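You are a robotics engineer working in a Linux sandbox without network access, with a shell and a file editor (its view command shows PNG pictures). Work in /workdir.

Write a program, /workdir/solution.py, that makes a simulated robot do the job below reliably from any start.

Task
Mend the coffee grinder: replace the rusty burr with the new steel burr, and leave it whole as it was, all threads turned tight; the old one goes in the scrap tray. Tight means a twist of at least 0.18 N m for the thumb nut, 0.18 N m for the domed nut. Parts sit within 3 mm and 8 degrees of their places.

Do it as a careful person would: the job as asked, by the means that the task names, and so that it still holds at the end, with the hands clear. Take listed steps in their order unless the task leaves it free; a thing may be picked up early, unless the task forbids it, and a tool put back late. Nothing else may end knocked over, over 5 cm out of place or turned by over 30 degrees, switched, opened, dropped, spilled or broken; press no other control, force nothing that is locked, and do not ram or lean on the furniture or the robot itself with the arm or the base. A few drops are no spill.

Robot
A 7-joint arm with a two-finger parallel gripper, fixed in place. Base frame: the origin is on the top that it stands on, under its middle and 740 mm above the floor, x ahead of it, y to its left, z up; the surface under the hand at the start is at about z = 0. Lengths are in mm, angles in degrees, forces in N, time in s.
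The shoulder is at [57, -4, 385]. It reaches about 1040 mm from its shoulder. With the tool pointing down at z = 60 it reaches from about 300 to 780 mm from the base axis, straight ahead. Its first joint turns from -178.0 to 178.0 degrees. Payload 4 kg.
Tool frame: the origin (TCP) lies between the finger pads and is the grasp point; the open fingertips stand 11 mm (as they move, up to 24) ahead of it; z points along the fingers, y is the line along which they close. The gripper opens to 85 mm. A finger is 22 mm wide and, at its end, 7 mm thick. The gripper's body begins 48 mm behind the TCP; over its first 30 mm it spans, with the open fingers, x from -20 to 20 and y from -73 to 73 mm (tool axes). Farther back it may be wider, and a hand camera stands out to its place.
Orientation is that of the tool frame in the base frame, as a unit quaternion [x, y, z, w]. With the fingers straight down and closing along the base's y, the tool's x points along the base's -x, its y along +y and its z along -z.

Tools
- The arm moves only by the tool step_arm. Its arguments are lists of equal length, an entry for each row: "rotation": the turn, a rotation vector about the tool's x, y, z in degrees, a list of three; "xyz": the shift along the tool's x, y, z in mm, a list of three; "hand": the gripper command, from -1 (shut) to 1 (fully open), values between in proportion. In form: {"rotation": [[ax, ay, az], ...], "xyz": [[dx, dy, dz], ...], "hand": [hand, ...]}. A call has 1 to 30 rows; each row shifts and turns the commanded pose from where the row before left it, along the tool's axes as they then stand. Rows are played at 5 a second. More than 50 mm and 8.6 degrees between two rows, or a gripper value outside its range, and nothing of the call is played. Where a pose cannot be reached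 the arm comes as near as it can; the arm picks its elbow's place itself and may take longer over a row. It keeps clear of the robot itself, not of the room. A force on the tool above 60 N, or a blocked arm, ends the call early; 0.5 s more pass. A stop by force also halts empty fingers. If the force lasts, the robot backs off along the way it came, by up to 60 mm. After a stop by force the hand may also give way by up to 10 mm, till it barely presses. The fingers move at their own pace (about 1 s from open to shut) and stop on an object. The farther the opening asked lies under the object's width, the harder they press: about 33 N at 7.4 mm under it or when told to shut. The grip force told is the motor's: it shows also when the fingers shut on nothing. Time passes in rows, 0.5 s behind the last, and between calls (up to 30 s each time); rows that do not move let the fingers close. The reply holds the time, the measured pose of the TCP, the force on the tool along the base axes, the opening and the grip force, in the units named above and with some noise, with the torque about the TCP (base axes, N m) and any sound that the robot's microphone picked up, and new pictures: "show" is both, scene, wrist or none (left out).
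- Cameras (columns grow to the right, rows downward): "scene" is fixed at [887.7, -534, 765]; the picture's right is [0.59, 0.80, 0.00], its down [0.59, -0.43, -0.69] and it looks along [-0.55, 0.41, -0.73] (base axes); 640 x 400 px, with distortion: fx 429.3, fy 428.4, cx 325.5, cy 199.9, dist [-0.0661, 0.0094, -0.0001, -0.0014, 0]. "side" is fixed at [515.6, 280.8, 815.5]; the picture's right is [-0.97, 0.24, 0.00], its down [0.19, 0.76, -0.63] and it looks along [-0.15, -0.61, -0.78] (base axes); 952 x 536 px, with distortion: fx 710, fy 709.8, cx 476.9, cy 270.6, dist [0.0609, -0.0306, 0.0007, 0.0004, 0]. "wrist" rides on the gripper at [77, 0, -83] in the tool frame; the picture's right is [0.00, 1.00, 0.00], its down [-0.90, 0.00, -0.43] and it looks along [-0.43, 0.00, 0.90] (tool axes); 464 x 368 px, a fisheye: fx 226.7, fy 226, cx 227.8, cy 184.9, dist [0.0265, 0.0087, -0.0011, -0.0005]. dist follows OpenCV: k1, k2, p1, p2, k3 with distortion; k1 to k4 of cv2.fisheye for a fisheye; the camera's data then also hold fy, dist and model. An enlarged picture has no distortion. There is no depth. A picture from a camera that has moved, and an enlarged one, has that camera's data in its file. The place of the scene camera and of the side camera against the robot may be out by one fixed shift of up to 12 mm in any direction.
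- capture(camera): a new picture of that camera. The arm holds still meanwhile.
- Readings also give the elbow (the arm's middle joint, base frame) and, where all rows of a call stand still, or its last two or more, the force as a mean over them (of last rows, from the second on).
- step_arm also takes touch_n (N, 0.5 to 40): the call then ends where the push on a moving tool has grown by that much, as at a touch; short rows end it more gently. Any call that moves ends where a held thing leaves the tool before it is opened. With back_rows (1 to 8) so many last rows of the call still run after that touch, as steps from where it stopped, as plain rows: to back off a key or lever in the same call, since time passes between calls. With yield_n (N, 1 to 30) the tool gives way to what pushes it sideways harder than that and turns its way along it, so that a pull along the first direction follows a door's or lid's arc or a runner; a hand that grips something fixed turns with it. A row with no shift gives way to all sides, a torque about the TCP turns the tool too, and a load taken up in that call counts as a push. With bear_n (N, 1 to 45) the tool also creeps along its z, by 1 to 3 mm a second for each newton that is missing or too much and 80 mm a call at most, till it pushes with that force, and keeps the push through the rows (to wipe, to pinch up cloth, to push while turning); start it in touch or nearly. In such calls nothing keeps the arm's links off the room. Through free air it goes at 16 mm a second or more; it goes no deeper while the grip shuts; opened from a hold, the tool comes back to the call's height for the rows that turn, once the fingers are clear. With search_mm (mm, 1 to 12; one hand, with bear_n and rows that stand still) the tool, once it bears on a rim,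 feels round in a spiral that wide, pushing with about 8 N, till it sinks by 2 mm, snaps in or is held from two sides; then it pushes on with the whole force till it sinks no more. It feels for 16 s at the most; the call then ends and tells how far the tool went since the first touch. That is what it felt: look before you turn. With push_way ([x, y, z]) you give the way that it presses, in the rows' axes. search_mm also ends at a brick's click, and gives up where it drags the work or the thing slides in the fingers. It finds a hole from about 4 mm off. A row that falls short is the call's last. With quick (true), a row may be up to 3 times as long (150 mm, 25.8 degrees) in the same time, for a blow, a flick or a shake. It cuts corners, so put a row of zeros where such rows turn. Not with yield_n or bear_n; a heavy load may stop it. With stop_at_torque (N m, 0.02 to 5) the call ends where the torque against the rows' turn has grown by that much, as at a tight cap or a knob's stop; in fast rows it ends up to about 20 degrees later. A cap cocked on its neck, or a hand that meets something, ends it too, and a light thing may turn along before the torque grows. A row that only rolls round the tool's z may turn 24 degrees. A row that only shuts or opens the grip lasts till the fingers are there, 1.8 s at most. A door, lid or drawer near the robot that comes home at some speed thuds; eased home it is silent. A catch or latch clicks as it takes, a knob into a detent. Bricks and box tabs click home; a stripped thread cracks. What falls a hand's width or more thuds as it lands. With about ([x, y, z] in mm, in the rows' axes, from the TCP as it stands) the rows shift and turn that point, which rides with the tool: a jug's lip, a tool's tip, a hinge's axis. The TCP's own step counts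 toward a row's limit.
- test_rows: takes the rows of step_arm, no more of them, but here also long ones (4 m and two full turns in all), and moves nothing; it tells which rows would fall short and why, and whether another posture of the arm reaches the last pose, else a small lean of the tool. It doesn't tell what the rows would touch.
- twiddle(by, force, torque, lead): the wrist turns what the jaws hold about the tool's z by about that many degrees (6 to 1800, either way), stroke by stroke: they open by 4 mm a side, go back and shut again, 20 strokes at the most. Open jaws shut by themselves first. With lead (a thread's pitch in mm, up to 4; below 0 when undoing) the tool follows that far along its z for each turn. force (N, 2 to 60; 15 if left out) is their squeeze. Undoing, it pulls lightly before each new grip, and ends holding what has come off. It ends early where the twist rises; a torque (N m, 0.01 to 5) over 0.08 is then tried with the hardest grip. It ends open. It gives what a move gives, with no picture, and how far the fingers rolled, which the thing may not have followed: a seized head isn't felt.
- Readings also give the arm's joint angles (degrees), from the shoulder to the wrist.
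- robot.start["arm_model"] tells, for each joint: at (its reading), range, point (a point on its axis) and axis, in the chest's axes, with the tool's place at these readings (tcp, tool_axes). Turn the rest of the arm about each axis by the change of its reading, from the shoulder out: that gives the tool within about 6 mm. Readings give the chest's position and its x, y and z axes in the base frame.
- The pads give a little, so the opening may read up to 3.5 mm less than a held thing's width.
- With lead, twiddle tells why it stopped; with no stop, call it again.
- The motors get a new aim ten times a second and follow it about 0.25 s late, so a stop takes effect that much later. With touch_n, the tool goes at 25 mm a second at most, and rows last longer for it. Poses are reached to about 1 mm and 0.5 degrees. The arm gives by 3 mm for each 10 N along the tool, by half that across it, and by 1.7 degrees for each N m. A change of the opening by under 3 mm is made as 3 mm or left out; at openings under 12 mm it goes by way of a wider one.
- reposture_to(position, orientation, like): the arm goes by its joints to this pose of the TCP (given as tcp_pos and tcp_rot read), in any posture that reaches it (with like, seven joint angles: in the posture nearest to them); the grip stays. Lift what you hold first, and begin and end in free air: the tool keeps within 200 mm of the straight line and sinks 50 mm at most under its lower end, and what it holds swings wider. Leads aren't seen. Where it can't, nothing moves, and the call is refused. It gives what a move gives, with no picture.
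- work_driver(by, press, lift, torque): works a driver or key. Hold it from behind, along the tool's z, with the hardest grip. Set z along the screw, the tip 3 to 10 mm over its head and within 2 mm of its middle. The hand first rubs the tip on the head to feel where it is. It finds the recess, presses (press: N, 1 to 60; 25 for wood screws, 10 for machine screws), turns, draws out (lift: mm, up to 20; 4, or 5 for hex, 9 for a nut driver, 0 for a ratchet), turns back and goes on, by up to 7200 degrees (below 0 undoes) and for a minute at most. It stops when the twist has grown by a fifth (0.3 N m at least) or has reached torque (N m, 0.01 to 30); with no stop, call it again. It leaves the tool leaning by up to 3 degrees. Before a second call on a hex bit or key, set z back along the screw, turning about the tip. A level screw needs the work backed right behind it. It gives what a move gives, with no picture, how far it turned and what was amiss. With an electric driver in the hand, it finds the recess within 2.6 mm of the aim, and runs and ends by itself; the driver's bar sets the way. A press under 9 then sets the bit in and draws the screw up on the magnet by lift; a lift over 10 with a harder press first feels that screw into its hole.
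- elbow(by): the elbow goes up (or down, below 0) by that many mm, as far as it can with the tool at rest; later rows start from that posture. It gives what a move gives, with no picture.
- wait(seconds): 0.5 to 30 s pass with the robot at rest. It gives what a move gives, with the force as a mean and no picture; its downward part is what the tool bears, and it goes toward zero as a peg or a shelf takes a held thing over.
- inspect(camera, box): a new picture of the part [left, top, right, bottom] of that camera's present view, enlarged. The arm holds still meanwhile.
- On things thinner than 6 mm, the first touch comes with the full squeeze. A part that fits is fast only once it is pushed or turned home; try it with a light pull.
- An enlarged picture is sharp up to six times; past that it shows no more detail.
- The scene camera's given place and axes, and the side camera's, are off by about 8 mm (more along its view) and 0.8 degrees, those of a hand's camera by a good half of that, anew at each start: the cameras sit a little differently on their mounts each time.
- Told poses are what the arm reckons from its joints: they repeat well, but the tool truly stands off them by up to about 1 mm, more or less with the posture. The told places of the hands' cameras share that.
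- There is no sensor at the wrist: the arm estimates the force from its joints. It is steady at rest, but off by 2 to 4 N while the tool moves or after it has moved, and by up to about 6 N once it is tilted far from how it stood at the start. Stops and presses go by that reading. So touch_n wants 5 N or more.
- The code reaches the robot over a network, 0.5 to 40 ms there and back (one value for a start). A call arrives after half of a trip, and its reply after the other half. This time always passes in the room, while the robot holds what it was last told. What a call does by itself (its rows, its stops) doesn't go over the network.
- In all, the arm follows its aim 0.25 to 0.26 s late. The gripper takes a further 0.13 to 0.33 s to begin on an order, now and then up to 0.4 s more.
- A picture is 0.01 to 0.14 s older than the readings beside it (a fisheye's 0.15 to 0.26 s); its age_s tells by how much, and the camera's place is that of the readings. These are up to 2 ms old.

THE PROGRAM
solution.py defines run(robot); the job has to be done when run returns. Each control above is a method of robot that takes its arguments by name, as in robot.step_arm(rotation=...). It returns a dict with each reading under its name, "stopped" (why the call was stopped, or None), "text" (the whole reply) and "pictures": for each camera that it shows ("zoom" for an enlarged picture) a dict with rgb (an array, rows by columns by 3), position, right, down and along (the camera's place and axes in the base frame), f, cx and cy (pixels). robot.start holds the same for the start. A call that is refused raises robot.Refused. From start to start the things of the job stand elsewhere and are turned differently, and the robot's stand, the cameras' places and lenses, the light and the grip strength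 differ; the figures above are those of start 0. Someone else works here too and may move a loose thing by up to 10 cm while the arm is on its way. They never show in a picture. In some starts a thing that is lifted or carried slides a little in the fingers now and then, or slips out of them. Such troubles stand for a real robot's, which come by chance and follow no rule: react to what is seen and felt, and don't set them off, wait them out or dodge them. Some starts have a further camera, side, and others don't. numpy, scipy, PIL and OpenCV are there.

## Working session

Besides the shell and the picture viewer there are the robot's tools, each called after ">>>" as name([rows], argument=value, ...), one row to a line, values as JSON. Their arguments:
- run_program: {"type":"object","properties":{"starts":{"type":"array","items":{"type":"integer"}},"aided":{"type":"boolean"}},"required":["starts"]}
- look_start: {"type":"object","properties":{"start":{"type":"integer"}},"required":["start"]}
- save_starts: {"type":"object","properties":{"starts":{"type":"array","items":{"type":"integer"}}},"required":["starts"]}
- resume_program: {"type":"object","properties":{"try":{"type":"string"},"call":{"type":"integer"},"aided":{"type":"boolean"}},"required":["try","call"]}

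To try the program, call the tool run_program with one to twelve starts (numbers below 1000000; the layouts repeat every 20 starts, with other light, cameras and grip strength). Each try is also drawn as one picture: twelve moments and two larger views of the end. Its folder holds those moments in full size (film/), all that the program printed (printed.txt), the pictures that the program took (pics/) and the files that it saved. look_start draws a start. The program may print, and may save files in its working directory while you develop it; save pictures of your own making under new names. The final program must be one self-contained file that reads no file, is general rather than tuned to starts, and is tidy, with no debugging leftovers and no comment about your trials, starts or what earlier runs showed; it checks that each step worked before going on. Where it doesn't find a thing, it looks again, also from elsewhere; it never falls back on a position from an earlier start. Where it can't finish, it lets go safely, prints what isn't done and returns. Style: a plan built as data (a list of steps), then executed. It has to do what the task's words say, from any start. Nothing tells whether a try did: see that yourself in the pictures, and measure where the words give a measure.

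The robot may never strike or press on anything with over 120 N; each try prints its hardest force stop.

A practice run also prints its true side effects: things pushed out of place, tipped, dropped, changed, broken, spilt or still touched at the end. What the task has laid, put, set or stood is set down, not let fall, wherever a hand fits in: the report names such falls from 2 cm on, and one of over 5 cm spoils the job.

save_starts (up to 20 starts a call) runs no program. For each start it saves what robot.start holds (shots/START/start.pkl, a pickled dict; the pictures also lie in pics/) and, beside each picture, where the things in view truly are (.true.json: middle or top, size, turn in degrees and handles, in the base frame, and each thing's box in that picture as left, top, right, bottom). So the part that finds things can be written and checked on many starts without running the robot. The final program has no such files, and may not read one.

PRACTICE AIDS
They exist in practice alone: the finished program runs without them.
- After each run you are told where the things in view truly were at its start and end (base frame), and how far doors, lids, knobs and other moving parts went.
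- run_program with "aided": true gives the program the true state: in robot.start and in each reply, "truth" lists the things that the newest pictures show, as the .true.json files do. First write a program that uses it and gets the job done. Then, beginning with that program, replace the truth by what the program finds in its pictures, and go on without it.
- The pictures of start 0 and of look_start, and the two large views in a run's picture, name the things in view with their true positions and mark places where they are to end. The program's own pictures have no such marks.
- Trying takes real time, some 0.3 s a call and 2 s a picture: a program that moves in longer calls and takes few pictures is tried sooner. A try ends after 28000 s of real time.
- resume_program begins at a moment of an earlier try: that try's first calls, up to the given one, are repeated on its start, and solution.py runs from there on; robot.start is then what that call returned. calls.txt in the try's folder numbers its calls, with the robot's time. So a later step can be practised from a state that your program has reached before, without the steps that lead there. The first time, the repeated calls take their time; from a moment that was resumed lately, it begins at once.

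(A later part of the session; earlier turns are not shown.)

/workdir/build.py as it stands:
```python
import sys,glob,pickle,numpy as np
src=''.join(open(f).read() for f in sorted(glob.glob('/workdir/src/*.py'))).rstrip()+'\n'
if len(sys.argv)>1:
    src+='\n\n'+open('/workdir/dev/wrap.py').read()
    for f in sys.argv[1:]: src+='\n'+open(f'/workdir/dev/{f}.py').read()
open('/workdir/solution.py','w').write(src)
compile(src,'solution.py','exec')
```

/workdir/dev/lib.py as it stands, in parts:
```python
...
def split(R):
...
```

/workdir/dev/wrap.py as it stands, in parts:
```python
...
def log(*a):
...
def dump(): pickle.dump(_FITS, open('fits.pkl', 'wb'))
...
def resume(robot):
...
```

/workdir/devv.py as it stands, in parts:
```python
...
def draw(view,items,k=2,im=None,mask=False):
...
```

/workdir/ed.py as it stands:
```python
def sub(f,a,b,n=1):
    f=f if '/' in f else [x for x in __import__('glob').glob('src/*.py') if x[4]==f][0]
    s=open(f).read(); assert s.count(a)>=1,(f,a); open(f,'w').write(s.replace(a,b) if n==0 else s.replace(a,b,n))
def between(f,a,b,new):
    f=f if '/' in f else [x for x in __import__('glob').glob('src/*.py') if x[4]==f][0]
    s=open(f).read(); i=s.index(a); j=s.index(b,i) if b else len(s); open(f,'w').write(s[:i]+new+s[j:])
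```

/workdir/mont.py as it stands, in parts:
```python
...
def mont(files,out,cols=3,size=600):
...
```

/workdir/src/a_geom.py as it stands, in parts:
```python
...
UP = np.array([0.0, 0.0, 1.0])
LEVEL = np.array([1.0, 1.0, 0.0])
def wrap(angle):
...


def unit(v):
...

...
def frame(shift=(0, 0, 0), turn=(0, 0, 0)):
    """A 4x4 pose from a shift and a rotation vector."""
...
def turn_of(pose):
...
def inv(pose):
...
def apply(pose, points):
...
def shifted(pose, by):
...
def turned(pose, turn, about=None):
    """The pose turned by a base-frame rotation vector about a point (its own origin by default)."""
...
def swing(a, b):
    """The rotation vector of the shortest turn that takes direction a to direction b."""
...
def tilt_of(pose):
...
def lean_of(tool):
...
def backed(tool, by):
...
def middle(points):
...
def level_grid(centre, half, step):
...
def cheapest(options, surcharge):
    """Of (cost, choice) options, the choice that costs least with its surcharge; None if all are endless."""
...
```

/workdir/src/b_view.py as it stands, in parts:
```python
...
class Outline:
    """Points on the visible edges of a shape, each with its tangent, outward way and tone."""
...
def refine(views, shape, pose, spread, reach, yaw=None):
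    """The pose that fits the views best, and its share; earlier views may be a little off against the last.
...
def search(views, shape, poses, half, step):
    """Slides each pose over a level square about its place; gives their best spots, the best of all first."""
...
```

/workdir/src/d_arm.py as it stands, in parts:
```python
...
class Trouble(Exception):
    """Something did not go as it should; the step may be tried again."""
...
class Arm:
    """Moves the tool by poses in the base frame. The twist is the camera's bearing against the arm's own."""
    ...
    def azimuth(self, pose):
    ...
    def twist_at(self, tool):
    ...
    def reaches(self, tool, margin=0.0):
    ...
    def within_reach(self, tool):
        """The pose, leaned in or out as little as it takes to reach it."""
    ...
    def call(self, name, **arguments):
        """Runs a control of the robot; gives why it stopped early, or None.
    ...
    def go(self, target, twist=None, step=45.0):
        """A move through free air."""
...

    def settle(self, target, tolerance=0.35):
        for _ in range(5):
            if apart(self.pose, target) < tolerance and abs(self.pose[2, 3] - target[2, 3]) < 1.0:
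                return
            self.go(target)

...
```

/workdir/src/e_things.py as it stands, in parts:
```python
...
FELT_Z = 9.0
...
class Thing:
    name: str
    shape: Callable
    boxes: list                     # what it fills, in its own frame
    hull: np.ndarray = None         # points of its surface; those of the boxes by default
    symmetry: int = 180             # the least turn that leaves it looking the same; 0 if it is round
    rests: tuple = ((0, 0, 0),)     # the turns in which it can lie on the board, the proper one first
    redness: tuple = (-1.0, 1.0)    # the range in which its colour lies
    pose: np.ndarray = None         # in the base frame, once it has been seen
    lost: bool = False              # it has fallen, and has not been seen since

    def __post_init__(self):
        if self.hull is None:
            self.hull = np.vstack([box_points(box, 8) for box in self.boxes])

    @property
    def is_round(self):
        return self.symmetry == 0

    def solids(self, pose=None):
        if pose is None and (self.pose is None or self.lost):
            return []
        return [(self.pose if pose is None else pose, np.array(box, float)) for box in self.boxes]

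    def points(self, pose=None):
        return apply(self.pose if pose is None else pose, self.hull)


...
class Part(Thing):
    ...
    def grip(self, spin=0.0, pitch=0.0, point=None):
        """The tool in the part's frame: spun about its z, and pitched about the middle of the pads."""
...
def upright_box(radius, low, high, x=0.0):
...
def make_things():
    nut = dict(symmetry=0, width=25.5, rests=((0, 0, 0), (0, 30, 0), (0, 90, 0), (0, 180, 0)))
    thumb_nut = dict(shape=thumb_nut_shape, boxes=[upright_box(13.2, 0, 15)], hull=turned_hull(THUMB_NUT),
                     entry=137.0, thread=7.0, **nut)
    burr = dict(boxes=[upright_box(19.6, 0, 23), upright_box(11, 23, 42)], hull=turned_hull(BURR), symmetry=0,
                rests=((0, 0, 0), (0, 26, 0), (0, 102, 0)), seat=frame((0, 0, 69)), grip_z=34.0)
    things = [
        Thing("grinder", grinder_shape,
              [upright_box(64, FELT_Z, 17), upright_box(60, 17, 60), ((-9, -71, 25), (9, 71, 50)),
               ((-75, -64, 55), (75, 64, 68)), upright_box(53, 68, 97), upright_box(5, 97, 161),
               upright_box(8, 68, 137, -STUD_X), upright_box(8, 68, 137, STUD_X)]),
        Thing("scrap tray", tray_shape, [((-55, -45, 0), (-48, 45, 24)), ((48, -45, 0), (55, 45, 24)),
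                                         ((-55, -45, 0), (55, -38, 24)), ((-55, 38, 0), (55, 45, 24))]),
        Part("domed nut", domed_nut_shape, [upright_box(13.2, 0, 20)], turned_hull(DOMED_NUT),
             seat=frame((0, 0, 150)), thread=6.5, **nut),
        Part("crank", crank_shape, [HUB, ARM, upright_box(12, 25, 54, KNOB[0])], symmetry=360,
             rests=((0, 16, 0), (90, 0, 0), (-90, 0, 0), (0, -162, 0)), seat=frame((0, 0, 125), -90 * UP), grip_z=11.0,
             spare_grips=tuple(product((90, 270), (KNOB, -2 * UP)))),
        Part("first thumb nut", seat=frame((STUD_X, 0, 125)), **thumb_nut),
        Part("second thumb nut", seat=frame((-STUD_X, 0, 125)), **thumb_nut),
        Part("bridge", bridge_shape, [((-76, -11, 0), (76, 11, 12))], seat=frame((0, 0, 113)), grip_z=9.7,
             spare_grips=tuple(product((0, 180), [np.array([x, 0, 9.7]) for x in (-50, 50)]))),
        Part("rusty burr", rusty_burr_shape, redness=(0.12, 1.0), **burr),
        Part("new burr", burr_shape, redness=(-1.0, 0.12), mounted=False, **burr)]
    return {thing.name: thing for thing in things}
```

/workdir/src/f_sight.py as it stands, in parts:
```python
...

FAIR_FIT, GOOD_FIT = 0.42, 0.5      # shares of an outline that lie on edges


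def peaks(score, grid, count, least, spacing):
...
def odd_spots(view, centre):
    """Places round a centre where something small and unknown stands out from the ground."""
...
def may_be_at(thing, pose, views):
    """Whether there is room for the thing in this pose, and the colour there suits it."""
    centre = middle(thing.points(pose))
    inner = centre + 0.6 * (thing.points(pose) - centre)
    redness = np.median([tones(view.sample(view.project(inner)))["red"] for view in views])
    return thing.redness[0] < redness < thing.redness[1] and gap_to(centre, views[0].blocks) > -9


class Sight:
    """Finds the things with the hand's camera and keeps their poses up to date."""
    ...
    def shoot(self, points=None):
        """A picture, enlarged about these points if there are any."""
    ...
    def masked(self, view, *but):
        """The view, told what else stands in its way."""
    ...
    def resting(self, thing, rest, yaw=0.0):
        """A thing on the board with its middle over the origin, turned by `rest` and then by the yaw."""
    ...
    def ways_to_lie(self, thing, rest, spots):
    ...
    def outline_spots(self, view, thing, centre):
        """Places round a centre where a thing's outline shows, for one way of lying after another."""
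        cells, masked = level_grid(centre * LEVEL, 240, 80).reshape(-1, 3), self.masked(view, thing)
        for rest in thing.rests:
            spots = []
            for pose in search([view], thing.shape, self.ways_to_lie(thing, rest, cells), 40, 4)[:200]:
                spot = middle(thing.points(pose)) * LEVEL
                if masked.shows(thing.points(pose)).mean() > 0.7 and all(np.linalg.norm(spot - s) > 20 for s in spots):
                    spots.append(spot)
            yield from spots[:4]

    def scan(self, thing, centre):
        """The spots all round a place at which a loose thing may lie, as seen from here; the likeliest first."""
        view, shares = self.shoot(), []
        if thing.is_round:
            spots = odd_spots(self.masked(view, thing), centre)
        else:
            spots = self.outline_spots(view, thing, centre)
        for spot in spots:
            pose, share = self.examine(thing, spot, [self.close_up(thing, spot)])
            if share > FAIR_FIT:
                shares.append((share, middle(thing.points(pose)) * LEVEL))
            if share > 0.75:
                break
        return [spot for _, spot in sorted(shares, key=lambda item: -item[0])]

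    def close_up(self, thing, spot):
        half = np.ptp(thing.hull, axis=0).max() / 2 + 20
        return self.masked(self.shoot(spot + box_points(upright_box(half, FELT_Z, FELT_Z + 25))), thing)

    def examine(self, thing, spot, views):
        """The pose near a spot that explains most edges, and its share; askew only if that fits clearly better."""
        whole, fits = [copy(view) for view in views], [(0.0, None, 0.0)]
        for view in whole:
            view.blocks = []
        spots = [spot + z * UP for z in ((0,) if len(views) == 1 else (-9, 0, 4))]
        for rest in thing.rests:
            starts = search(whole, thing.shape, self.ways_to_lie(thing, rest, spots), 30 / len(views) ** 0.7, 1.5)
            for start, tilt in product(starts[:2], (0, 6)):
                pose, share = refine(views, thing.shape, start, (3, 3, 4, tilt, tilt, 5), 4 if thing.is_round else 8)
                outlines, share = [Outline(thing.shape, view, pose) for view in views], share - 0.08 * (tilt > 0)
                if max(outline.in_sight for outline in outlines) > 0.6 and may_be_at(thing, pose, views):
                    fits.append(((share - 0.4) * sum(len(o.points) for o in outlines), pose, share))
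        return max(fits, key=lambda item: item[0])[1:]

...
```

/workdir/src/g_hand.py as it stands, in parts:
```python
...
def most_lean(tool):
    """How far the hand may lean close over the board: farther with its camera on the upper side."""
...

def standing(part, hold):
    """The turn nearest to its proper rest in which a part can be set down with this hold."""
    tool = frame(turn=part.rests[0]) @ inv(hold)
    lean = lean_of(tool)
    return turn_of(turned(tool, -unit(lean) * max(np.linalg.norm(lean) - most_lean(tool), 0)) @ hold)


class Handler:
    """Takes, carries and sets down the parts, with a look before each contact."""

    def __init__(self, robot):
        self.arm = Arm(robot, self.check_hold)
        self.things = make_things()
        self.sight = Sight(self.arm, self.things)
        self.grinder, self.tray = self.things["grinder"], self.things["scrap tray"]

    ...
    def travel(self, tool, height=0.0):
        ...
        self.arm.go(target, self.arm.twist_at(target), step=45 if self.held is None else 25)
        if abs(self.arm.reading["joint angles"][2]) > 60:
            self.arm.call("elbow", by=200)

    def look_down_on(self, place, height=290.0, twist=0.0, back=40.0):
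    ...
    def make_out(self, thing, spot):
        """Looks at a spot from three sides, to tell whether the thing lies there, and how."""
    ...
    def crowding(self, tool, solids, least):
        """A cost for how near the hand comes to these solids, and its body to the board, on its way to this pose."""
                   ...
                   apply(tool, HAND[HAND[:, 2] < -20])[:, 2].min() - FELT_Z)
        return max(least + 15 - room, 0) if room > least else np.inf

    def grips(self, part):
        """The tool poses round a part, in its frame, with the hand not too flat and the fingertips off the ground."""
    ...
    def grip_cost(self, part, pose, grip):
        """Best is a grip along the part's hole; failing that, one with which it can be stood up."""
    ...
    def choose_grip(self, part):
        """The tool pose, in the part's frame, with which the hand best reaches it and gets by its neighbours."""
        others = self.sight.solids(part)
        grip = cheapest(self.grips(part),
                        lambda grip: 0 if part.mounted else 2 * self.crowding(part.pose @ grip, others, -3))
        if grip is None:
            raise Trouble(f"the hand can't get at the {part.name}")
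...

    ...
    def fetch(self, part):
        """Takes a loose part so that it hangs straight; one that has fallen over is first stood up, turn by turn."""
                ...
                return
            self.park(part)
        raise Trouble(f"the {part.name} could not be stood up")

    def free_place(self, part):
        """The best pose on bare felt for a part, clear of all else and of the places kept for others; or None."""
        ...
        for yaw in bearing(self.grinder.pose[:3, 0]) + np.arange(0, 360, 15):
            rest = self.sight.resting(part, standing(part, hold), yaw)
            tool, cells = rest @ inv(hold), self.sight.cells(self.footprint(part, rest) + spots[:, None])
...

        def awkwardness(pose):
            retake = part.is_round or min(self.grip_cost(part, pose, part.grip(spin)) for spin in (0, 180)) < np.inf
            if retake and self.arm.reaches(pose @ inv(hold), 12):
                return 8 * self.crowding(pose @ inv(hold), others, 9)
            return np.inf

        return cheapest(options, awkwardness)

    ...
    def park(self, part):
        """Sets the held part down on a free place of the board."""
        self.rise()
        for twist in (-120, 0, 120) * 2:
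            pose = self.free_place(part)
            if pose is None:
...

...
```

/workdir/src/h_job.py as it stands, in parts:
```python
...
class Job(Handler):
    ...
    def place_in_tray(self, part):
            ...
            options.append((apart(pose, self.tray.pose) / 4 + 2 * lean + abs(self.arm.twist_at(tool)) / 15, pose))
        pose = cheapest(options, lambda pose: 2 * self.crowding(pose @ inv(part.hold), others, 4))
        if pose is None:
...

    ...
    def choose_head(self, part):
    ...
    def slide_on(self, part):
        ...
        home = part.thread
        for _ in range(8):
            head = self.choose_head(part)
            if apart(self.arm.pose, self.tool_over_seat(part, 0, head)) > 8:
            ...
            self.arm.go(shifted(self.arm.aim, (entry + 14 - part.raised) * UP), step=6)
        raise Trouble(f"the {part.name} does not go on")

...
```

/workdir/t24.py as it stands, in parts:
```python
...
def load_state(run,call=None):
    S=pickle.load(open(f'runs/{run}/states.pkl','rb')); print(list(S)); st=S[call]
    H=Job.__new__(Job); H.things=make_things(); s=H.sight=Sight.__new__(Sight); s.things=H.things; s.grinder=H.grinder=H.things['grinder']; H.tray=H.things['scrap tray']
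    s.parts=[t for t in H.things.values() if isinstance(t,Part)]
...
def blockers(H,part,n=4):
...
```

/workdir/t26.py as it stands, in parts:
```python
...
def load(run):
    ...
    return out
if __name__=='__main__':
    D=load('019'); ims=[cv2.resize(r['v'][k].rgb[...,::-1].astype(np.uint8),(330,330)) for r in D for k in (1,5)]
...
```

```bash
cd /workdir && python3 - <<'EOF'
import glob,re
for d in sorted(glob.glob('runs/021_start*')):
    L=open(d+'/log.txt').read().split('\n'); sec=''
    for i,l in enumerate(L):
        if l.startswith('=='): sec=l[3:40]
        if 'reach_down' in l and 'touch_n' in l and 'stopped' in l:
            prev=[x for x in L[:i] if ' p=' in x][-1]; fit=[x for x in L[:i] if 'fit#' in x][-1]
            g=lambda x:re.search(r'p=(\S+) h=(\S+) l=(\S+) F=(\S+)',x).groups()
            print(d[14:],sec[6:22],l.split()[0],'row',re.search(r'in row (\d+)',l)[1],re.search(r'n=\d+',l)[0],*g(l),'F0',g(prev)[3],re.search(r'at=\S+',fit)[0])
EOF
```

```text
1 new burr on [-16 534 row 4 n=7 [681.9,-53.2,147.7] 0.1 [0.2,-0.1] [-2.7,0.7,0.4] F0 [-2.6,0.5,-0.3] at=[681.7,-52.77,-0.44]
1 new burr on [-16 545 row 3 n=7 [681.9,-52.5,147.5] 0.2 [-0.2,0.2] [-1.9,-0.1,1.0] F0 [-1.5,-0.7,-1.1] at=[681.77,-52.92,-0.3]
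1 new burr on [-16 556 row 3 n=7 [681.9,-53.1,147.7] 0.2 [0.0,-0.1] [-2.1,-0.8,1.3] F0 [-1.9,0.7,-0.2] at=[682.47,-52.92,-0.54]
11 domed nut off [- 204 row 3 n=4 [360.8,428.8,47.2] -164.8 [0.5,0.3] [-2.9,3.4,-0.4] F0 [-3.6,-0.3,0.7] at=[365.84,422.75,7.23]
11 domed nut off [- 216 row 6 n=6 [362.8,423.0,44.1] -165.1 [0.0,-0.3] [-3.7,1.8,-0.6] F0 [-0.3,2.1,-0.5] at=[364.83,423.49,8.83]
11 bridge on [-75,8 1974 row 6 n=6 [354.0,398.5,39.4] 87.0 [8.0,-0.6] [-1.7,0.8,-0.5] F0 [1.0,2.8,-2.8] at=[354.13,408.29,8.77]
3 rusty burr off [ 929 row 3 n=6 [435.1,505.7,63.4] 89.7 [9.6,-0.3] [-0.6,-1.9,2.0] F0 [-1.8,-2.7,1.4] at=[435.53,551.77,30.82]
3 rusty burr off [ 941 row 3 n=6 [434.9,506.8,63.5] 89.8 [9.6,-0.2] [-0.1,-0.7,1.4] F0 [-0.5,-0.8,-0.5] at=[435.41,551.94,30.76]
3 rusty burr off [ 953 row 3 n=6 [435.2,506.4,63.8] 89.3 [9.8,-0.1] [-1.4,-2.2,1.3] F0 [-0.6,-1.7,0.6] at=[435.58,551.85,30.95]
3 bridge on [-76,1 1125 row 6 n=6 [331.9,305.5,45.5] 89.2 [0.3,-0.2] [-2.0,-1.9,-0.9] F0 [-1.9,-1.7,-1.6] at=[332.06,304.11,8.26]
3 bridge on [-76,1 1137 row 6 n=6 [332.3,304.8,45.3] 89.2 [0.2,-0.5] [-0.8,-1.4,0.2] F0 [-0.4,-0.7,-0.1] at=[331.98,304.11,8.22]
3 bridge on [-76,1 1149 row 5 n=6 [332.4,304.0,46.1] 89.6 [-0.1,0.1] [0.5,-1.5,0.1] F0 [2.1,-0.3,0.5] at=[331.94,304.14,8.06]
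4 domed nut off [- 246 row 3 n=7 [567.9,-62.2,68.7] -133.7 [-8.5,7.2] [-0.9,-0.3,-0.1] F0 [-3.7,2.2,11.6] at=[546.28,-83.34,19.98]
4 domed nut off [- 258 row 3 n=8 [568.8,-62.6,68.6] -134.2 [-8.4,7.2] [-0.6,-1.0,1.0] F0 [-2.9,1.8,13.5] at=[546.54,-83.52,19.99]
4 domed nut off [- 270 row 3 n=7 [568.7,-63.2,68.2] -133.7 [-8.3,6.9] [-0.7,-0.6,1.1] F0 [-5.0,4.1,12.3] at=[546.57,-83.31,20.1]
4 bridge on [-81,9 1123 row 6 n=6 [525.8,35.1,45.9] 51.0 [6.0,-5.6] [-2.5,1.2,1.7] F0 [-1.2,-1.8,1.6] at=[527.74,39.18,8.82]
4 bridge on [-81,9 1135 row 6 n=6 [525.6,35.1,45.8] 51.2 [6.1,-5.2] [-2.5,1.6,1.6] F0 [-0.6,1.3,0.5] at=[527.89,39.46,8.99]
4 bridge on [-81,9 1147 row 5 n=6 [525.2,35.6,52.4] 51.2 [-0.0,0.1] [-2.0,2.6,3.1] F0 [-1.8,0.6,1.8] at=[527.8,39.48,8.79]
4 crank on [-93,-9 1301 row 3 n=6 [583.8,-160.2,65.4] -28.5 [7.8,14.0] [-1.8,-1.4,1.1] F0 [-2.3,-0.4,4.0] at=[570.82,-153.06,11.42]
4 crank on [-93,-9 1313 row 6 n=6 [578.6,-158.2,44.1] -28.5 [7.6,14.0] [-3.5,-0.9,1.7] F0 [-1.6,0.1,1.1] at=[570.72,-153.42,11.47]
5 crank off [-80,- 416 row 6 n=6 [567.5,393.5,37.0] 53.2 [31.7,-24.1] [0.1,-2.5,0.9] F0 [1.2,-2.1,0.2] at=[660.83,398.55,10.79]
5 crank off [-80,- 428 row 6 n=6 [568.4,393.7,38.4] 53.5 [31.2,-23.4] [-1.3,-2.2,1.8] F0 [-1.0,-1.8,1.2] at=[660.82,398.46,11.28]
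```

```bash
cd /workdir && grep -B4 -m2 "out of reach" runs/021_start2/log.txt | grep -v "rest<" | cut -c1-330; echo; for s in 3 5; do grep -E "^(==|MADE|HELD|!!)" runs/021_start$s/log.txt | sed -E "s/'name': //; s/'size': [^]]*\],//; s/'centre': //; s/,'foot_top_z.*\}/}/" | cut -c1-150 | grep -A7 -E "fetch (second thumb nut off|first thumb nut on|domed nut off \[65)"; done
```

```text
31 t=41.3 go<travel<look_down_on n=5  p=[614.1,23.3,290.6] h=2.4 l=[0.2,0.1] F=[-1.4,0.1,-2.3] T=0.09 o=85.1 q=45.5,22.4 
37 t=50.3 go<travel<look_down_on n=15  p=[506.4,-94.7,214.1] h=-112.2 l=[-0.2,0.1] F=[1.2,0.0,-1.9] T=0.02 o=85.1 q=71.5,-53.2 
38 t=52.5 travel<look_down_on<make_out elbow {'by': 200} p=[506.4,-94.5,214.3] h=-111.8 l=[-0.2,0.1] F=[-0.6,-1.5,-1.6] T=-0.13 o=85.1 q=27.0,-82.1 ['out of reach,approached as far as the arm can: row 1']
--
330 t=481.4 grip<let_go<set_down n=2  p=[458.4,-11.6,36.6] h=-16.7 l=[-27.1,-41.4] F=[-1.5,-1.3,0.9] T=-0.23 o=38.4 q=-4.7,-10.9 
331 t=482.7 go<set_down<park n=4  p=[429.5,7.5,65.4] h=-16.6 l=[-27.2,-41.2] F=[0.2,-0.5,-0.6] T=-0.16 o=38.4 q=-8.2,-13.1 
332 t=484.8 go<rise<travel n=6  p=[429.1,6.8,211.6] h=-13.9 l=[-26.1,-32.1] F=[-0.8,-0.7,-1.7] T=-0.13 o=38.4 q=-68.7,43.0 
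333 t=486.9 go<travel<look_down_on n=7  p=[426.2,-15.8,289.8] h=-2.7 l=[0.5,-0.0] F=[-0.2,-0.1,-0.6] T=-0.03 o=38.4 q=-99.3,118.0 
334 t=489.8 travel<look_down_on<find elbow {'by': 200} p=[426.0,-16.0,289.6] h=-2.6 l=[0.1,0.1] F=[-0.5,-1.1,-1.9] T=0.04 o=38.4 q=-35.2,165.4 ['out of reach,approached as far as the arm can: row 1']

== fetch second thumb nut off [-148,-74,17]T180 call 696
MADE True ([518.0,231.0,18.0],180) true {'thumb nut',[518.0,232.0,17.0],'yaw': -119.0,'tilt': 180}
HELD {'thumb nut',[517.0,198.0,45.0],'yaw': -125.0,'tilt': 180} est [517.0,198.0,44.0] 179
MADE True ([535.0,502.0,17.0],0) true {'thumb nut',[549.0,186.0,21.0],'yaw': 91.0,'tilt': 90}
== drop bridge off call 804
!! the bridge slipped out of the fingers
== fetch bridge off [-98,85,16]T180 call 829
MADE True ([359.0,282.0,14.0],0) true {'bridge bar',[359.0,282.0,15.0],'yaw': 103.0,'tilt': 180}
--
== fetch first thumb nut on [-193,-106,21]T90 call 1200
MADE True ([545.0,412.0,18.0],180) true {'thumb nut',[549.0,186.0,21.0],'yaw': 91.0,'tilt': 90}
HELD {'thumb nut',[549.0,186.0,21.0],'yaw': 91.0,'tilt': 90} est [559.0,397.0,56.0] 179
MADE True ([602.0,531.0,21.0],90) true {'thumb nut',[549.0,186.0,21.0],'yaw': 91.0,'tilt': 90}
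HELD {'thumb nut',[549.0,186.0,21.0],'yaw': 91.0,'tilt': 90} est [600.0,519.0,63.0] 91
MADE True ([586.0,542.0,17.0],0) true {'thumb nut',[549.0,186.0,21.0],'yaw': 91.0,'tilt': 90}
== drop crank on call 1363
!! the crank slipped out of the fingers
== fetch domed nut off [65,101,19]T180 call 162
MADE True ([344.0,543.0,18.0],180) true {'domed nut',[344.0,543.0,19.0],'yaw': 144.0,'tilt': 180}
HELD {'domed nut',[316.0,527.0,49.0],'yaw': 142.0,'tilt': 178} est [316.0,527.0,51.0] 179
MADE True ([335.0,524.0,20.0],90) true {'domed nut',[335.0,524.0,21.0],'yaw': -120.0,'tilt': 89}
HELD {'domed nut',[333.0,525.0,66.0],'yaw': -120.0,'tilt': 89} est [333.0,525.0,66.0] 89
MADE True ([336.0,520.0,18.0],0) true {'domed nut',[336.0,520.0,21.0],'yaw': -131.0,'tilt': 46}
MADE True ([336.0,520.0,20.0],30) true {'domed nut',[336.0,520.0,21.0],'yaw': -131.0,'tilt': 46}
== drop crank off call 348
--
== fetch second thumb nut off [-129,-89,18]T0 call 793
MADE True ([537.0,351.0,15.0],0) true {'thumb nut',[537.0,352.0,17.0],'yaw': -33.0,'tilt': 0}
== drop bridge off call 845
!! there is no free place for the bridge
!! there is no free place for the bridge
== drop new burr on call 904
!! the bridge slipped out of the fingers
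!! the new burr does not go on
```

```bash
cd /workdir && grep -E "^(32[0-9]|33[0-9]|3[4-9][0-9]|40[0-9]) " runs/021_start2/log.txt | grep -v "rest<" | sed -E 's/ F=\S+ T=\S+//' | cut -c1-260 | tail -22; head -3 runs/021_start2/calls.txt | cut -c1-200; python3 - <<'EOF'
import pickle
s=pickle.load(open('/workdir/shots/2/start.pkl','rb')); print(s['arm_model']['range'], s['joint angles'])
EOF
grep -E "^(==|MADE|HELD|!!)" runs/021_start1/log.txt | sed -E "s/'name': //; s/'size': [^]]*\],//; s/'centre': //; s/,'foot_top_z.*\}/}/" | cut -c1-150 | grep -A4 "fetch crank"; grep -B3 HELD runs/021_start1/log.txt | cut -c1-200
```

```text
325 t=475.4 go<set_down<park n=4  p=[429.6,7.5,58.6] h=-15.9 l=[-26.7,-38.4] o=22.0 q=-7.7,-9.1 
328 t=477.5 go<set_down<park n=2  p=[457.6,-10.9,46.5] h=-16.7 l=[-27.2,-41.2] o=22.0 q=-5.0,-10.1 
329 t=479.9 set_down<park<fetch n=23 {'touch_n': 6} p=[458.3,-11.3,36.0] h=-16.7 l=[-27.2,-41.2] o=22.0 q=-4.7,-10.8 ["stopped in row 10: the force on the tool changed by as much as was asked; the commanded pose now lies on the row's line,as far along as the t
330 t=481.4 grip<let_go<set_down n=2  p=[458.4,-11.6,36.6] h=-16.7 l=[-27.1,-41.4] o=38.4 q=-4.7,-10.9 
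331 t=482.7 go<set_down<park n=4  p=[429.5,7.5,65.4] h=-16.6 l=[-27.2,-41.2] o=38.4 q=-8.2,-13.1 
332 t=484.8 go<rise<travel n=6  p=[429.1,6.8,211.6] h=-13.9 l=[-26.1,-32.1] o=38.4 q=-68.7,43.0 
333 t=486.9 go<travel<look_down_on n=7  p=[426.2,-15.8,289.8] h=-2.7 l=[0.5,-0.0] o=38.4 q=-99.3,118.0 
334 t=489.8 travel<look_down_on<find elbow {'by': 200} p=[426.0,-16.0,289.6] h=-2.6 l=[0.1,0.1] o=38.4 q=-35.2,165.4 ['out of reach,approached as far as the arm can: row 1']
353 t=628.2 go<travel<look_down_on n=13  p=[513.9,3.7,203.5] h=-99.7 l=[0.1,0.1] o=38.4 q=-27.5,60.2 
356 t=634.6 go<travel<look_down_on n=26  p=[512.6,4.0,203.5] h=61.3 l=[-0.1,0.1] o=38.4 q=-117.1,175.4 ['out of reach,approached as far as the arm can: row 22 (row 22: joint 6,7 at its end (1 is at the shoulder); short by 0.0 mm and 7.0 degrees)']
357 t=635.5 grip<recover<_cycle n=2  p=[512.7,4.1,203.9] h=61.2 l=[-0.2,0.0] o=38.4 q=-117.0,175.3 
358 t=637.9 go<travel<look_down_on n=9  p=[655.5,1.0,205.2] h=-7.3 l=[-0.2,-0.1] o=38.4 q=-93.9,131.7 
359 t=641.5 travel<look_down_on<look_at_seat elbow {'by': 200} p=[656.3,0.8,205.6] h=-7.3 l=[-0.1,-0.2] o=38.4 q=-5.7,169.3 
363 t=644.4 go<travel<look_down_on n=6  p=[425.4,-16.5,289.9] h=-2.7 l=[-0.0,-0.3] o=38.4 q=-61.9,149.4 
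364 t=646.1 travel<look_down_on<find elbow {'by': 200} p=[425.8,-16.1,289.3] h=-2.6 l=[0.1,0.1] o=38.4 q=-34.9,165.7 ['out of reach,approached as far as the arm can: row 1']
383 t=779.4 go<travel<look_down_on n=13  p=[512.6,4.6,204.7] h=-99.4 l=[0.3,-0.0] o=38.4 q=-28.1,60.4 
386 t=785.9 go<travel<look_down_on n=26  p=[511.6,4.4,205.1] h=61.2 l=[0.1,0.1] o=38.4 q=-117.1,175.2 ['out of reach,approached as far as the arm can: row 22 (row 22: joint 6,7 at its end (1 is at the shoulder); short by 1.0 mm and 7.0 degrees)']
387 t=786.8 grip<recover<_cycle n=2  p=[511.7,4.4,205.3] h=61.1 l=[-0.1,0.1] o=38.4 q=-117.0,175.1 
388 t=789.2 go<travel<look_down_on n=9  p=[655.9,1.3,205.2] h=-7.3 l=[0.1,0.1] o=38.4 q=-94.2,132.3 
389 t=792.3 travel<look_down_on<look_at_seat elbow {'by': 200} p=[655.4,1.3,205.0] h=-7.2 l=[0.1,0.1] o=38.4 q=-21.2,161.1 
393 t=795.2 go<travel<look_down_on n=6  p=[424.6,-16.2,288.7] h=-2.6 l=[-0.3,-0.2] o=38.4 q=-62.8,148.2 
394 t=796.9 travel<look_down_on<find elbow {'by': 200} p=[425.7,-15.9,288.9] h=-2.6 l=[-0.2,0.0] o=38.4 q=-36.3,164.5 ['out of reach,approached as far as the arm can: row 1']
1 0.9 s step_arm
2 2.0 s wait
3 2.0 s inspect
[[-175.0, 175.0], [-126.0, 126.0], [-175.0, 175.0], [2.0, 145.0], [-175.0, 175.0], [-117.0, 117.0], [-175.0, 175.0]] [44.7, 18.3, -2.2, 90.3, 0.6, 71.4, 133.0]
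== fetch crank off [27,-107,21]T90 call 261
MADE True ([739.0,43.0,20.0],90) true {'grinder crank',[738.0,42.0,21.0],'yaw': -80.0,'tilt': 90}
HELD {'grinder crank',[742.0,44.0,65.0],'yaw': -85.0,'tilt': 90} est [743.0,44.0,64.0] 90
MADE True ([526.0,-14.0,20.0],90) true {'grinder crank',[525.0,-14.0,21.0],'yaw': -57.0,'tilt': 90}
HELD {'grinder crank',[541.0,-4.0,61.0],'yaw': -60.0,'tilt': 90} est [541.0,-4.0,60.0] 89
   fit#49 see<pick<_pick crank v=3 q=0.64 x=[-0.26,0.53,0.17,0.78,0.49,-0.51,-0.05,0.05,-0.09,0.02] at=[706.0,74.11,19.2] yaw=-79.8 tilt=89.7 
309 t=535.3 grip<close_on<pick n=2  p=[711.0,75.0,35.6] h=10.5 l=[-1.3,5.2] F=[-0.9,0.7,0.2] T=-0.07 o=22.0 q=-7.8,-0.1 
310 t=536.2 go<pick<_pick n=2  p=[714.4,76.4,79.7] h=10.5 l=[-1.3,5.3] F=[-2.1,-0.4,-2.8] T=0.02 o=22.0 q=-7.9,0.1 
HELD {'name': 'grinder crank','centre': [742.0,44.0,65.0],'size': [24.0,95.0,51.0],'yaw': -85.0,'tilt': 90,'foot_top_z': [52.0,77.0]} est [743.0,44.0,64.0] 90
--
371 t=739.2 go<settle<pick n=1  p=[487.5,5.6,34.2] h=33.2 l=[-13.8,20.2] F=[0.4,-1.2,0.3] T=-0.13 o=38.4 q=10.6,24.3 
372 t=740.7 grip<close_on<pick n=2  p=[487.5,6.6,35.2] h=33.2 l=[-13.7,20.4] F=[-0.9,1.4,3.1] T=-0.06 o=22.0 q=10.5,24.4 
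373 t=741.6 go<pick<_pick n=2  p=[503.2,16.4,75.2] h=33.2 l=[-13.9,20.2] F=[-0.9,0.3,-2.6] T=0.04 o=22.0 q=10.6,24.2 
HELD {'name': 'grinder crank','centre': [541.0,-4.0,61.0],'size': [24.0,95.0,51.0],'yaw': -60.0,'tilt': 90,'foot_top_z': [48.0,73.0]} est [541.0,-4.0,60.0] 89
```

```bash
cd /workdir && cat > /tmp/e6.py <<'EOF'
from ed import *
sub('g',"return max(least + 15 - room, 0) if room > least else np.inf","return max(least + 15 - room, 0) ** 2 / 1.5 if room > least else np.inf")
between('g',"        grip = cheapest(self.grips(part),","        if grip is None:",'''        grip = cheapest(self.grips(part), lambda grip: 0 if part.mounted else self.crowding(part.pose @ grip, others, 1))
''')
sub('g',"return 8 * self.crowding(pose @ inv(hold), others, 9)","return self.crowding(pose @ inv(hold), others, 9)")
sub('h',"lambda pose: 2 * self.crowding(","lambda pose: self.crowding(")
sub('f',"views[0].blocks) > -9","views[0].blocks) > -3")
# posture
sub('g','''        if abs(self.arm.reading["joint angles"][2]) > 60:
            self.arm.call("elbow", by=200)
''','''        self.arm.tidy_posture()
''')
sub('d','''    def settle(self''','''    def tidy_posture(self):
        """In free air: turns back a wrist that has flipped over, or raises an elbow that has sunk."""
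        joints, pose = self.reading["joint angles"], self.aim
        if abs(joints[4]) > 130:
            self.go(self.within_reach(shifted(pose, 80 * UP)))
            self.call("reposture_to", position=self.reading["tcp_pos"], orientation=self.reading["tcp_rot"],
                      like=[float(self.azimuth(pose)), 20, 0, 90, 0, 70, float(self.twist_at(pose))])
            self.go(pose)
        elif abs(joints[2]) > 60:
            self.call("elbow", by=200)

    def settle(self''')
# parking fallback
between('g',"def standing","class Handler",'''def standing(part, hold, effort=1.0):
    """The turn nearest to its proper rest in which a part can be set down, with that share of the greatest lean."""
    tool = frame(turn=part.rests[0]) @ inv(hold)
    lean = lean_of(tool)
    return turn_of(turned(tool, -unit(lean) * max(np.linalg.norm(lean) - effort * most_lean(tool), 0)) @ hold)


''')
sub('g',"def free_place(self, part):","def free_place(self, part, effort=1.0):")
sub('g',"self.sight.resting(part, standing(part, hold), yaw)","self.sight.resting(part, standing(part, hold, effort), yaw)")
between('g',"        def awkwardness","        return cheapest(options, awkwardness)",'''        def awkwardness(pose):
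            retake = min(self.grip_cost(part, pose, part.grip(spin)) for spin in (0, 180)) < np.inf
            if (retake or part.is_round or tilt_of(pose) > 25) and self.arm.reaches(pose @ inv(hold), 12):
                return self.crowding(pose @ inv(hold), others, 5 + 4 * effort)
            return np.inf

''')
sub('g','''        for twist in (-120, 0, 120) * 2:
            pose = self.free_place(part)''','''        for effort, twist in product((1.0, 0.6, 0.0), (-120, 0, 120)):
            pose = self.free_place(part, effort)''')
sub('e',"(0, 30, 0), (0, 90, 0)","(0, 45, 0), (0, 90, 0)")
sub('h','''        raise Trouble(f"the {part.name} does not go on")''','''        self.park(part)
        part.lost = True
        raise Trouble(f"the {part.name} does not go on")''')
sub('h','''        for _ in range(8):
            head = self.choose_head(part)''','''        for _ in range(5):
            head = self.choose_head(part)''')
# the top plate
sub('e',"((-75, -64, 55), (75, 64, 68)), upright_box(53, 68, 97), upright_box(5, 97, 161),","""((-75, -64, 55), (75, 64, 66.5)), upright_box(5, 97, 161),
               *[((-x, -y, 68), (x, y, 97)) for x, y in ((53, 21), (49, 38), (38, 49), (21, 53))],""")
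between('f',"    def scan(self, thing, centre):","    def close_up",'''    def scan(self, thing, centre):
        """The spots all round a place at which a loose thing may lie, as seen from here; the likeliest first.

        A spot's z is the height of its ground over the felt: a nut can also lie on the grinder's top plate.
        """
        view, shares = self.shoot(), []
        if thing.is_round:
            spots = odd_spots(self.masked(view, thing), centre)
            spots += list(apply(self.grinder.pose, PLATE_CORNERS)) if thing.thread else []
        else:
            spots = self.outline_spots(view, thing, centre)
        for spot in spots:
            pose, share = self.examine(thing, spot, [self.close_up(thing, spot)])
            if share > FAIR_FIT:
                shares.append((share, middle(thing.points(pose)) * LEVEL + spot * UP))
            if share > 0.75:
                break
        return [spot for _, spot in sorted(shares, key=lambda item: -item[0])]

''')
sub('f','''# shares of an outline that lie on edges
''','''# shares of an outline that lie on edges
PLATE_CORNERS = list(product((-52, 52), (-48, 48), [66.5 - FELT_Z]))
''')
EOF
PYTHONPATH=/workdir python3 /tmp/e6.py; cat t18.py; cat > t27.py <<'EOF'
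from t26 import *
from t24 import blockers
def job_of(st):
    H=Job.__new__(Job); H.things=make_things(); s=H.sight=Sight.__new__(Sight); s.things=H.things; s.grinder=H.grinder=H.things['grinder']; H.tray=H.things['scrap tray']
    s.parts=[t for t in H.things.values() if isinstance(t,Part)]
    H.arm=s.arm=Arm.__new__(Arm); H.arm.shoulder=np.array([60.,0,385])
    s.ground=level_grid(np.array(st['ground'])+[400,400,0],400,4); s.bare=np.unpackbits(np.frombuffer(st['bare'],np.uint8))[:201*201].reshape(201,201).astype(bool)
    for n,t in st['things'].items():
        if n in H.things:
            for k,v in t.items(): setattr(H.things[n],k,np.array(v) if isinstance(v,list) else v)
    return H
def put(H,tool,o=38): H.arm.reading=dict(tcp_pos=tool[:3,3],tcp_rot=Rot.from_matrix(tool[:3,:3]).as_quat(),opening=o)
if __name__=='__main__':
  for r in load('019')+load('021'):
    if 'nut' not in r['part']: continue
    H=job_of(r['state']); H.grinder.pose=r['grinder']; p=H.things[r['part']]; V=[]
    for k in (1,3,5): put(H,r['v'][k].tool); V.append(H.sight.masked(r['v'][k],p))
    print(r['f'][5:16],r['part'],r['truth']['centre'],r['truth']['tilt'])
    for spot in apply(H.grinder.pose,PLATE_CORNERS):
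        for v in V:
            pose,share=H.sight.examine(p,spot,[v])
            if share>FAIR_FIT:
                P,s3=H.sight.examine(p,middle(p.points(pose))*LEVEL+spot*UP,V)
                print('  ',round(share,2),np.round(middle(p.points(pose))),'->',round(s3,2),P is not None and (np.round(middle(p.points(P))),round(tilt_of(P))))
                if s3>FAIR_FIT:
                    p.pose=P; p.lost=False
                    try: g=H.choose_grip(p); print('     grip cost',round(H.grip_cost(p,P,g)),round(H.crowding(P@g,H.sight.solids(p),1)))
                    except Trouble: blockers(H,p,1)
                    break
EOF
python3 t27.py
```

```text
from dd import *
import sys,time
from mont import mont
from multiprocessing import Pool
D=load_drops(); cv2.setNumThreads(1)
def one(i):
    r=D[i]; out=f"{i} {r['part'][:6]} T{r['truth']['tilt']}"; ims=[]; V={}
    for k in (1,2,3):
        S,th,c=sight_for(r,k); V[k]=S.masked(r['v'][k],th)
    for ks in ((1,),(1,2,3)):
        t=time.time()
        pose,share=S.examine(th,c*LEVEL+[5,-4,0],[V[k] for k in ks])
        if pose is None: out+=' | none'; bad=True
        else:
            e=np.linalg.norm(apply(pose,middle(th.hull))-c); bad=(abs(tilt_of(pose)-r['truth']['tilt'])>8 or e>4 or share<0.55) if len(ks)>1 else e>14
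            out+=f" | {'*'*int(bad)}t{tilt_of(pose):.0f} q{share:.2f} e{e:.0f}"
        if bad:
          for k in ks[-2:]:
            im=draw(V[k],[(th.shape,pose)] if pose is not None else [],1); cv2.putText(im,f"{i}.{k}",(5,40),0,1.4,(255,0,255),3); ims.append(im)
    return out+f' {time.time()-t:.0f}s',ims
ids=[int(a) for a in sys.argv[1:]] or [i for i,r in enumerate(D) if r['truth']['centre'][2]<40 and i not in (55,15,64,4)]
R=Pool(2).map(one,ids,1)
print('\n'.join(o for o,_ in R)); ims=[m for _,l in R for m in l]
if ims: mont(ims[:24],'v/a.png',6,260)
019_start12 domed nut [365.0, 496.0, 88.0] 113
019_start13 second thumb nut [304.0, -106.0, 77.0] 180
   0.88 [ 304. -107.   77.] -> 0.92 (array([ 304., -107.,   75.]), 180)
     grip cost 471 65
   0.48 [311. -10.  79.] -> 0.0 False
   0.44 [434. -99.  78.] -> 0.0 False
   0.44 [443. -71.  79.] -> 0.0 False
021_start1/ domed nut [666.0, -119.0, 79.0] 0
   0.92 [ 666. -119.   70.] -> 0.75 (array([ 666., -118.,   79.]), 45)
   ((np.float64(0.9), 'grinder', 8, np.int64(0), [12.0, -18.0, 23.0]), 282, 49)
021_start4/ first thumb nut [741.0, 30.0, 77.0] 180
   0.45 [677. -34.  80.] -> 0.52 (array([690., -23.,  72.]), 90)
     grip cost 157 144
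   0.59 [581.  11.  78.] -> 0.0 False
   0.95 [742.  30.  76.] -> 0.94 (array([741.,  30.,  76.]), 180)
     grip cost 603 96
   0.59 [669.  98.  78.] -> 0.0 False
   0.42 [637.  96.  80.] -> 0.0 False
   0.48 [673. 103.  79.] -> 0.0 False
021_start5/ first thumb nut [493.0, 489.0, 105.0] 0
   0.48 [501. 455.  80.] -> 0.44 (array([500., 471.,  80.]), 90)
     grip cost 176 118
   0.56 [404. 418.  78.] -> 0.0 False
   0.49 [499. 532.  80.] -> 0.0 False
   0.49 [499. 505.  83.] -> 0.45 (array([500., 491.,  83.]), 90)
     grip cost 173 139
   0.53 [402. 539.  79.] -> 0.0 False
   0.5 [401. 545.  81.] -> 0.0 False
```

```bash
cd /workdir && cat > /tmp/e7.py <<'EOF'
from ed import *
sub('f','''            if share > FAIR_FIT:
                shares.append''','''            if share > FAIR_FIT + 0.2 * (spot[2] > 0):
                shares.append''')
EOF
PYTHONPATH=/workdir python3 /tmp/e7.py; cat > t28.py <<'EOF'
from t27 import *
from mont import mont
r=load('021')[0]; H=job_of(r['state']); H.grinder.pose=r['grinder']; p=H.things[r['part']]; V=[]
for k in (1,3,5): put(H,r['v'][k].tool); V.append(H.sight.masked(r['v'][k],p))
P=frame((666,-119,69)); Q,s=refine(V,p.shape,P,(3,3,4,0,0,0),4); print(s,Q[:3,3],r['truth'],[Outline(p.shape,v,Q).in_sight for v in V])
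mont([draw(v,[(p.shape,Q)],1) for v in V],'v/a.png',3,400)
EOF
python3 t28.py; timeout 570 python3 t18.py 2>&1 | grep -F "*" | cut -c1-90
```

```text
0.7943262457847595 [ 665.35542972 -118.94826037   67.30376964] {'name': 'domed nut', 'centre': [666.0, -119.0, 79.0], 'size': [26.0, 25.0, 20.0], 'yaw': 1.0, 'tilt': 0, 'foot_top_z': [69.0, 89.0]} [np.float64(1.0), np.float64(0.32051282051282054), np.float64(0.6410256410256411)]
28 new bu T102 | t102 q0.59 e1 | *t102 q0.46 e1 5s
```

```bash
cd /workdir && cat > /tmp/e8.py <<'EOF'
from ed import *
sub('f',"[66.5 - FELT_Z]","[69 - FELT_Z]")
sub('e',"(75, 64, 66.5)), upright","(75, 64, 69)), upright")
sub('e',"(0, 45, 0), (0, 90, 0), (0, 180, 0))","(0, 180, 0), (0, 90, 0), (0, 45, 0))")
sub('e',"(0, 26, 0), (0, 102, 0))","(0, 102, 0), (0, 26, 0))")
sub('e',"on the board, the proper one first","on the board: the proper one, then by likelihood")
between('f',"        for rest in thing.rests:\n            starts","        return max(fits",'''        for rank, rest in enumerate(thing.rests):
            starts = search(whole, thing.shape, self.ways_to_lie(thing, rest, spots), 30 / len(views) ** 0.7, 1.5)
            for start, tilt in product(starts[:2], (0, 6)):
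                pose, share = refine(views, thing.shape, start, (3, 3, 4, tilt, tilt, 5), 4 if thing.is_round else 8)
                outlines, share = [Outline(thing.shape, view, pose) for view in views], share - 0.08 * (tilt > 0)
                if max(outline.in_sight for outline in outlines) > 0.6 and may_be_at(thing, pose, views):
                    fits.append(((share - 0.4) * sum(len(o.points) for o in outlines) * 0.95 ** rank, pose, share))
''')
EOF
PYTHONPATH=/workdir python3 /tmp/e8.py; sed -i 's/if share>FAIR_FIT:/if share>FAIR_FIT+.2:/' t27.py; python3 t27.py;  timeout 500 python3 t18.py 2>&1 | grep -F "*" | cut -c1-90; awk 'length>120{print FILENAME": "FNR": "length}' src/*.py
```

```text
019_start12 domed nut [365.0, 496.0, 88.0] 113
019_start13 second thumb nut [304.0, -106.0, 77.0] 180
   0.81 [ 304. -107.   73.] -> 0.92 (array([ 304., -107.,   75.]), 180)
     grip cost 471 78
021_start1/ domed nut [666.0, -119.0, 79.0] 0
   0.92 [ 666. -119.   70.] -> 0.79 (array([ 665., -119.,   77.]), 0)
     grip cost 5 129
021_start4/ first thumb nut [741.0, 30.0, 77.0] 180
   0.95 [741.  30.  76.] -> 0.94 (array([741.,  30.,  76.]), 180)
     grip cost 588 124
021_start5/ first thumb nut [493.0, 489.0, 105.0] 0
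28 new bu T102 | t102 q0.59 e1 | *t102 q0.46 e1 5s
src/g_hand.py: 138: 121
```

```bash
cd /workdir && cat > /tmp/e9.py <<'EOF'
from ed import *
sub('g','''        grip = cheapest(self.grips(part), lambda grip: 0 if part.mounted else self.crowding(part.pose @ grip, others, 1))
''','''        grip = cheapest(self.grips(part),
                        lambda grip: 0 if part.mounted else self.crowding(part.pose @ grip, others, 1))
''')
EOF
PYTHONPATH=/workdir python3 /tmp/e9.py; cat res.py; grep "^==" runs/021_start2/log.txt; sed -n 331,335p runs/021_start2/calls.txt
cat > dev/e9.py <<'EOF'
def run(robot):
    job = resume(robot); p = job.things['crank']
    job.arm.hand = 38 / 42.5 - 1
    try:
        print(job.arm.reading['joint angles']); job.arm.tidy_posture(); print(job.arm.reading['joint angles'], job.arm.reading['tcp_pos'])
        job.make_out(p, np.array([511., 4, 0])); job.fetch(p); job.park(p); print(tilt_of(p.pose))
    except Exception: print(traceback.format_exc()[-500:])
    dump()
EOF
```

```text
# res.py run start statecall call devfiles...
import sys,pickle,json,subprocess
run,s,k,c=sys.argv[1:5]
S=pickle.load(open(f'runs/{run}_start{s}/states.pkl','rb'))
L=json.load(open(f'runs/{run}_start{s}/pics/000_wrist.json'))
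open('dev/_state.py','w').write(f'_STATE={S[int(k)]!r}\n_LENS={L!r}\n_CALL={c}\n')
subprocess.run(['python3','build.py','_state',*sys.argv[5:]],check=True)
== drop domed nut off call 58
== fetch domed nut off [158,261,10]T0 call 161
== drop crank off call 255
== fetch crank off [-77,-126,20]T90 call 280
== drop first thumb nut off call 420
331 482.7 s step_arm
332 484.8 s step_arm
333 486.9 s step_arm
334 489.8 s elbow
335 490.8 s wait
```

```bash
cd /workdir && python3 res.py 021 2 280 333 e9
```

```text
(no output)
```

>>> resume_program(try="021_start2", call=333)

```text
start 2: the program ran to its end; ended at 573 s after 45 calls; force stops 0; side effects: none; picture: runs/022_start2/film.png
truly, at the start (base frame, mm): new steel burr middle [506.0, -93.0, 30.0], turned 79.0 degrees; bridge bar middle [654.0, 25.0, 119.0], turned 45.0 degrees; grinder crank middle [680.0, -1.0, 150.0], turned 45.0 degrees; thumb nut middle [610.0, -19.0, 132.0], turned 45.0 degrees; thumb nut middle [698.0, 69.0, 132.0], turned 45.0 degrees; domed nut middle [654.0, 25.0, 160.0], turned 45.0 degrees; rusty burr middle [654.0, 25.0, 90.0], turned 45.0 degrees; mend scrap top [761.0, 161.0, 13.0], turned 41.0 degrees
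truly, at the end (base frame, mm): new steel burr middle [506.0, -93.0, 30.0], turned 79.0 degrees; bridge bar middle [654.0, 25.0, 119.0], turned 45.0 degrees; grinder crank middle [481.0, -16.0, 21.0], turned -119.0 degrees; thumb nut middle [610.0, -19.0, 132.0], turned 45.0 degrees; thumb nut middle [698.0, 69.0, 132.0], turned 45.0 degrees; domed nut middle [716.0, 246.0, 19.0], turned 173.0 degrees; rusty burr middle [654.0, 25.0, 90.0], turned 45.0 degrees; mend scrap top [764.0, 161.0, 13.0], turned 41.0 degrees; blue coffee grinder middle [654.0, 25.0, 85.0], turned 45.0 degrees
[-52.3, 59.0, -99.3, 109.7, -122.5, -87.1, 118.0]
[-30.1, 19.9, -35.4, 110.3, -166.0, -54.2, 165.3] [425.9, -16.2, 289.2]
tion=self.reading["tcp_rot"],
    ~~~~~~~~~^^^^^^^^^^^^^^^^^^^^^^^^^^^^^^^^^^^^^^^^^^^^^^^^^^^^^^^^^^^^^^^^^^^^^^^^^^^^^^^^^^^^^^^
              like=[float(self.azimuth(pose)), 20, 0, 90, 0, 70, float(self.twist_at(pose))])
              ^^^^^^^^^^^^^^^^^^^^^^^^^^^^^^^^^^^^^^^^^^^^^^^^^^^^^^^^^^^^^^^^^^^^^^^^^^^^^^^
  File "solution.py", line 600, in call
    raise Trouble(f"the robot refused a move: {refusal}")
<run_path>.Trouble: the robot refused a move: it found no way there; nothing moved
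```

```bash
cd /workdir && cat > /tmp/e10.py <<'EOF'
from ed import *
between('d',"    def tidy_posture","    def settle",'''    def tidy_posture(self):
        """In free air: raises an elbow that has sunk, and turns a flipped wrist back by way of a straight one."""
        if abs(self.reading["joint angles"][2]) > 60:
            self.call("elbow", by=200)
        joints, pose = self.reading["joint angles"], self.aim
        if joints[5] < 0 and abs(joints[4]) > 100:
            wrist = backed(pose, self.WRIST)[:3, 3]
            straight = turned(pose, 0.8 * swing(pose[:3, 2], wrist - self.reading["elbow"]), wrist)
            for self.aim in (straight, pose):
                self.call("reposture_to", position=self.aim[:3, 3].tolist(),
                          orientation=Rot.from_matrix(self.aim[:3, :3]).as_quat().tolist(),
                          like=[*joints[:4], wrap(joints[4] + 180), -joints[5], wrap(joints[6] + 180)])

''')
EOF
PYTHONPATH=/workdir python3 /tmp/e10.py; python3 res.py 021 2 280 333 e9
```

```text
(no output)
```

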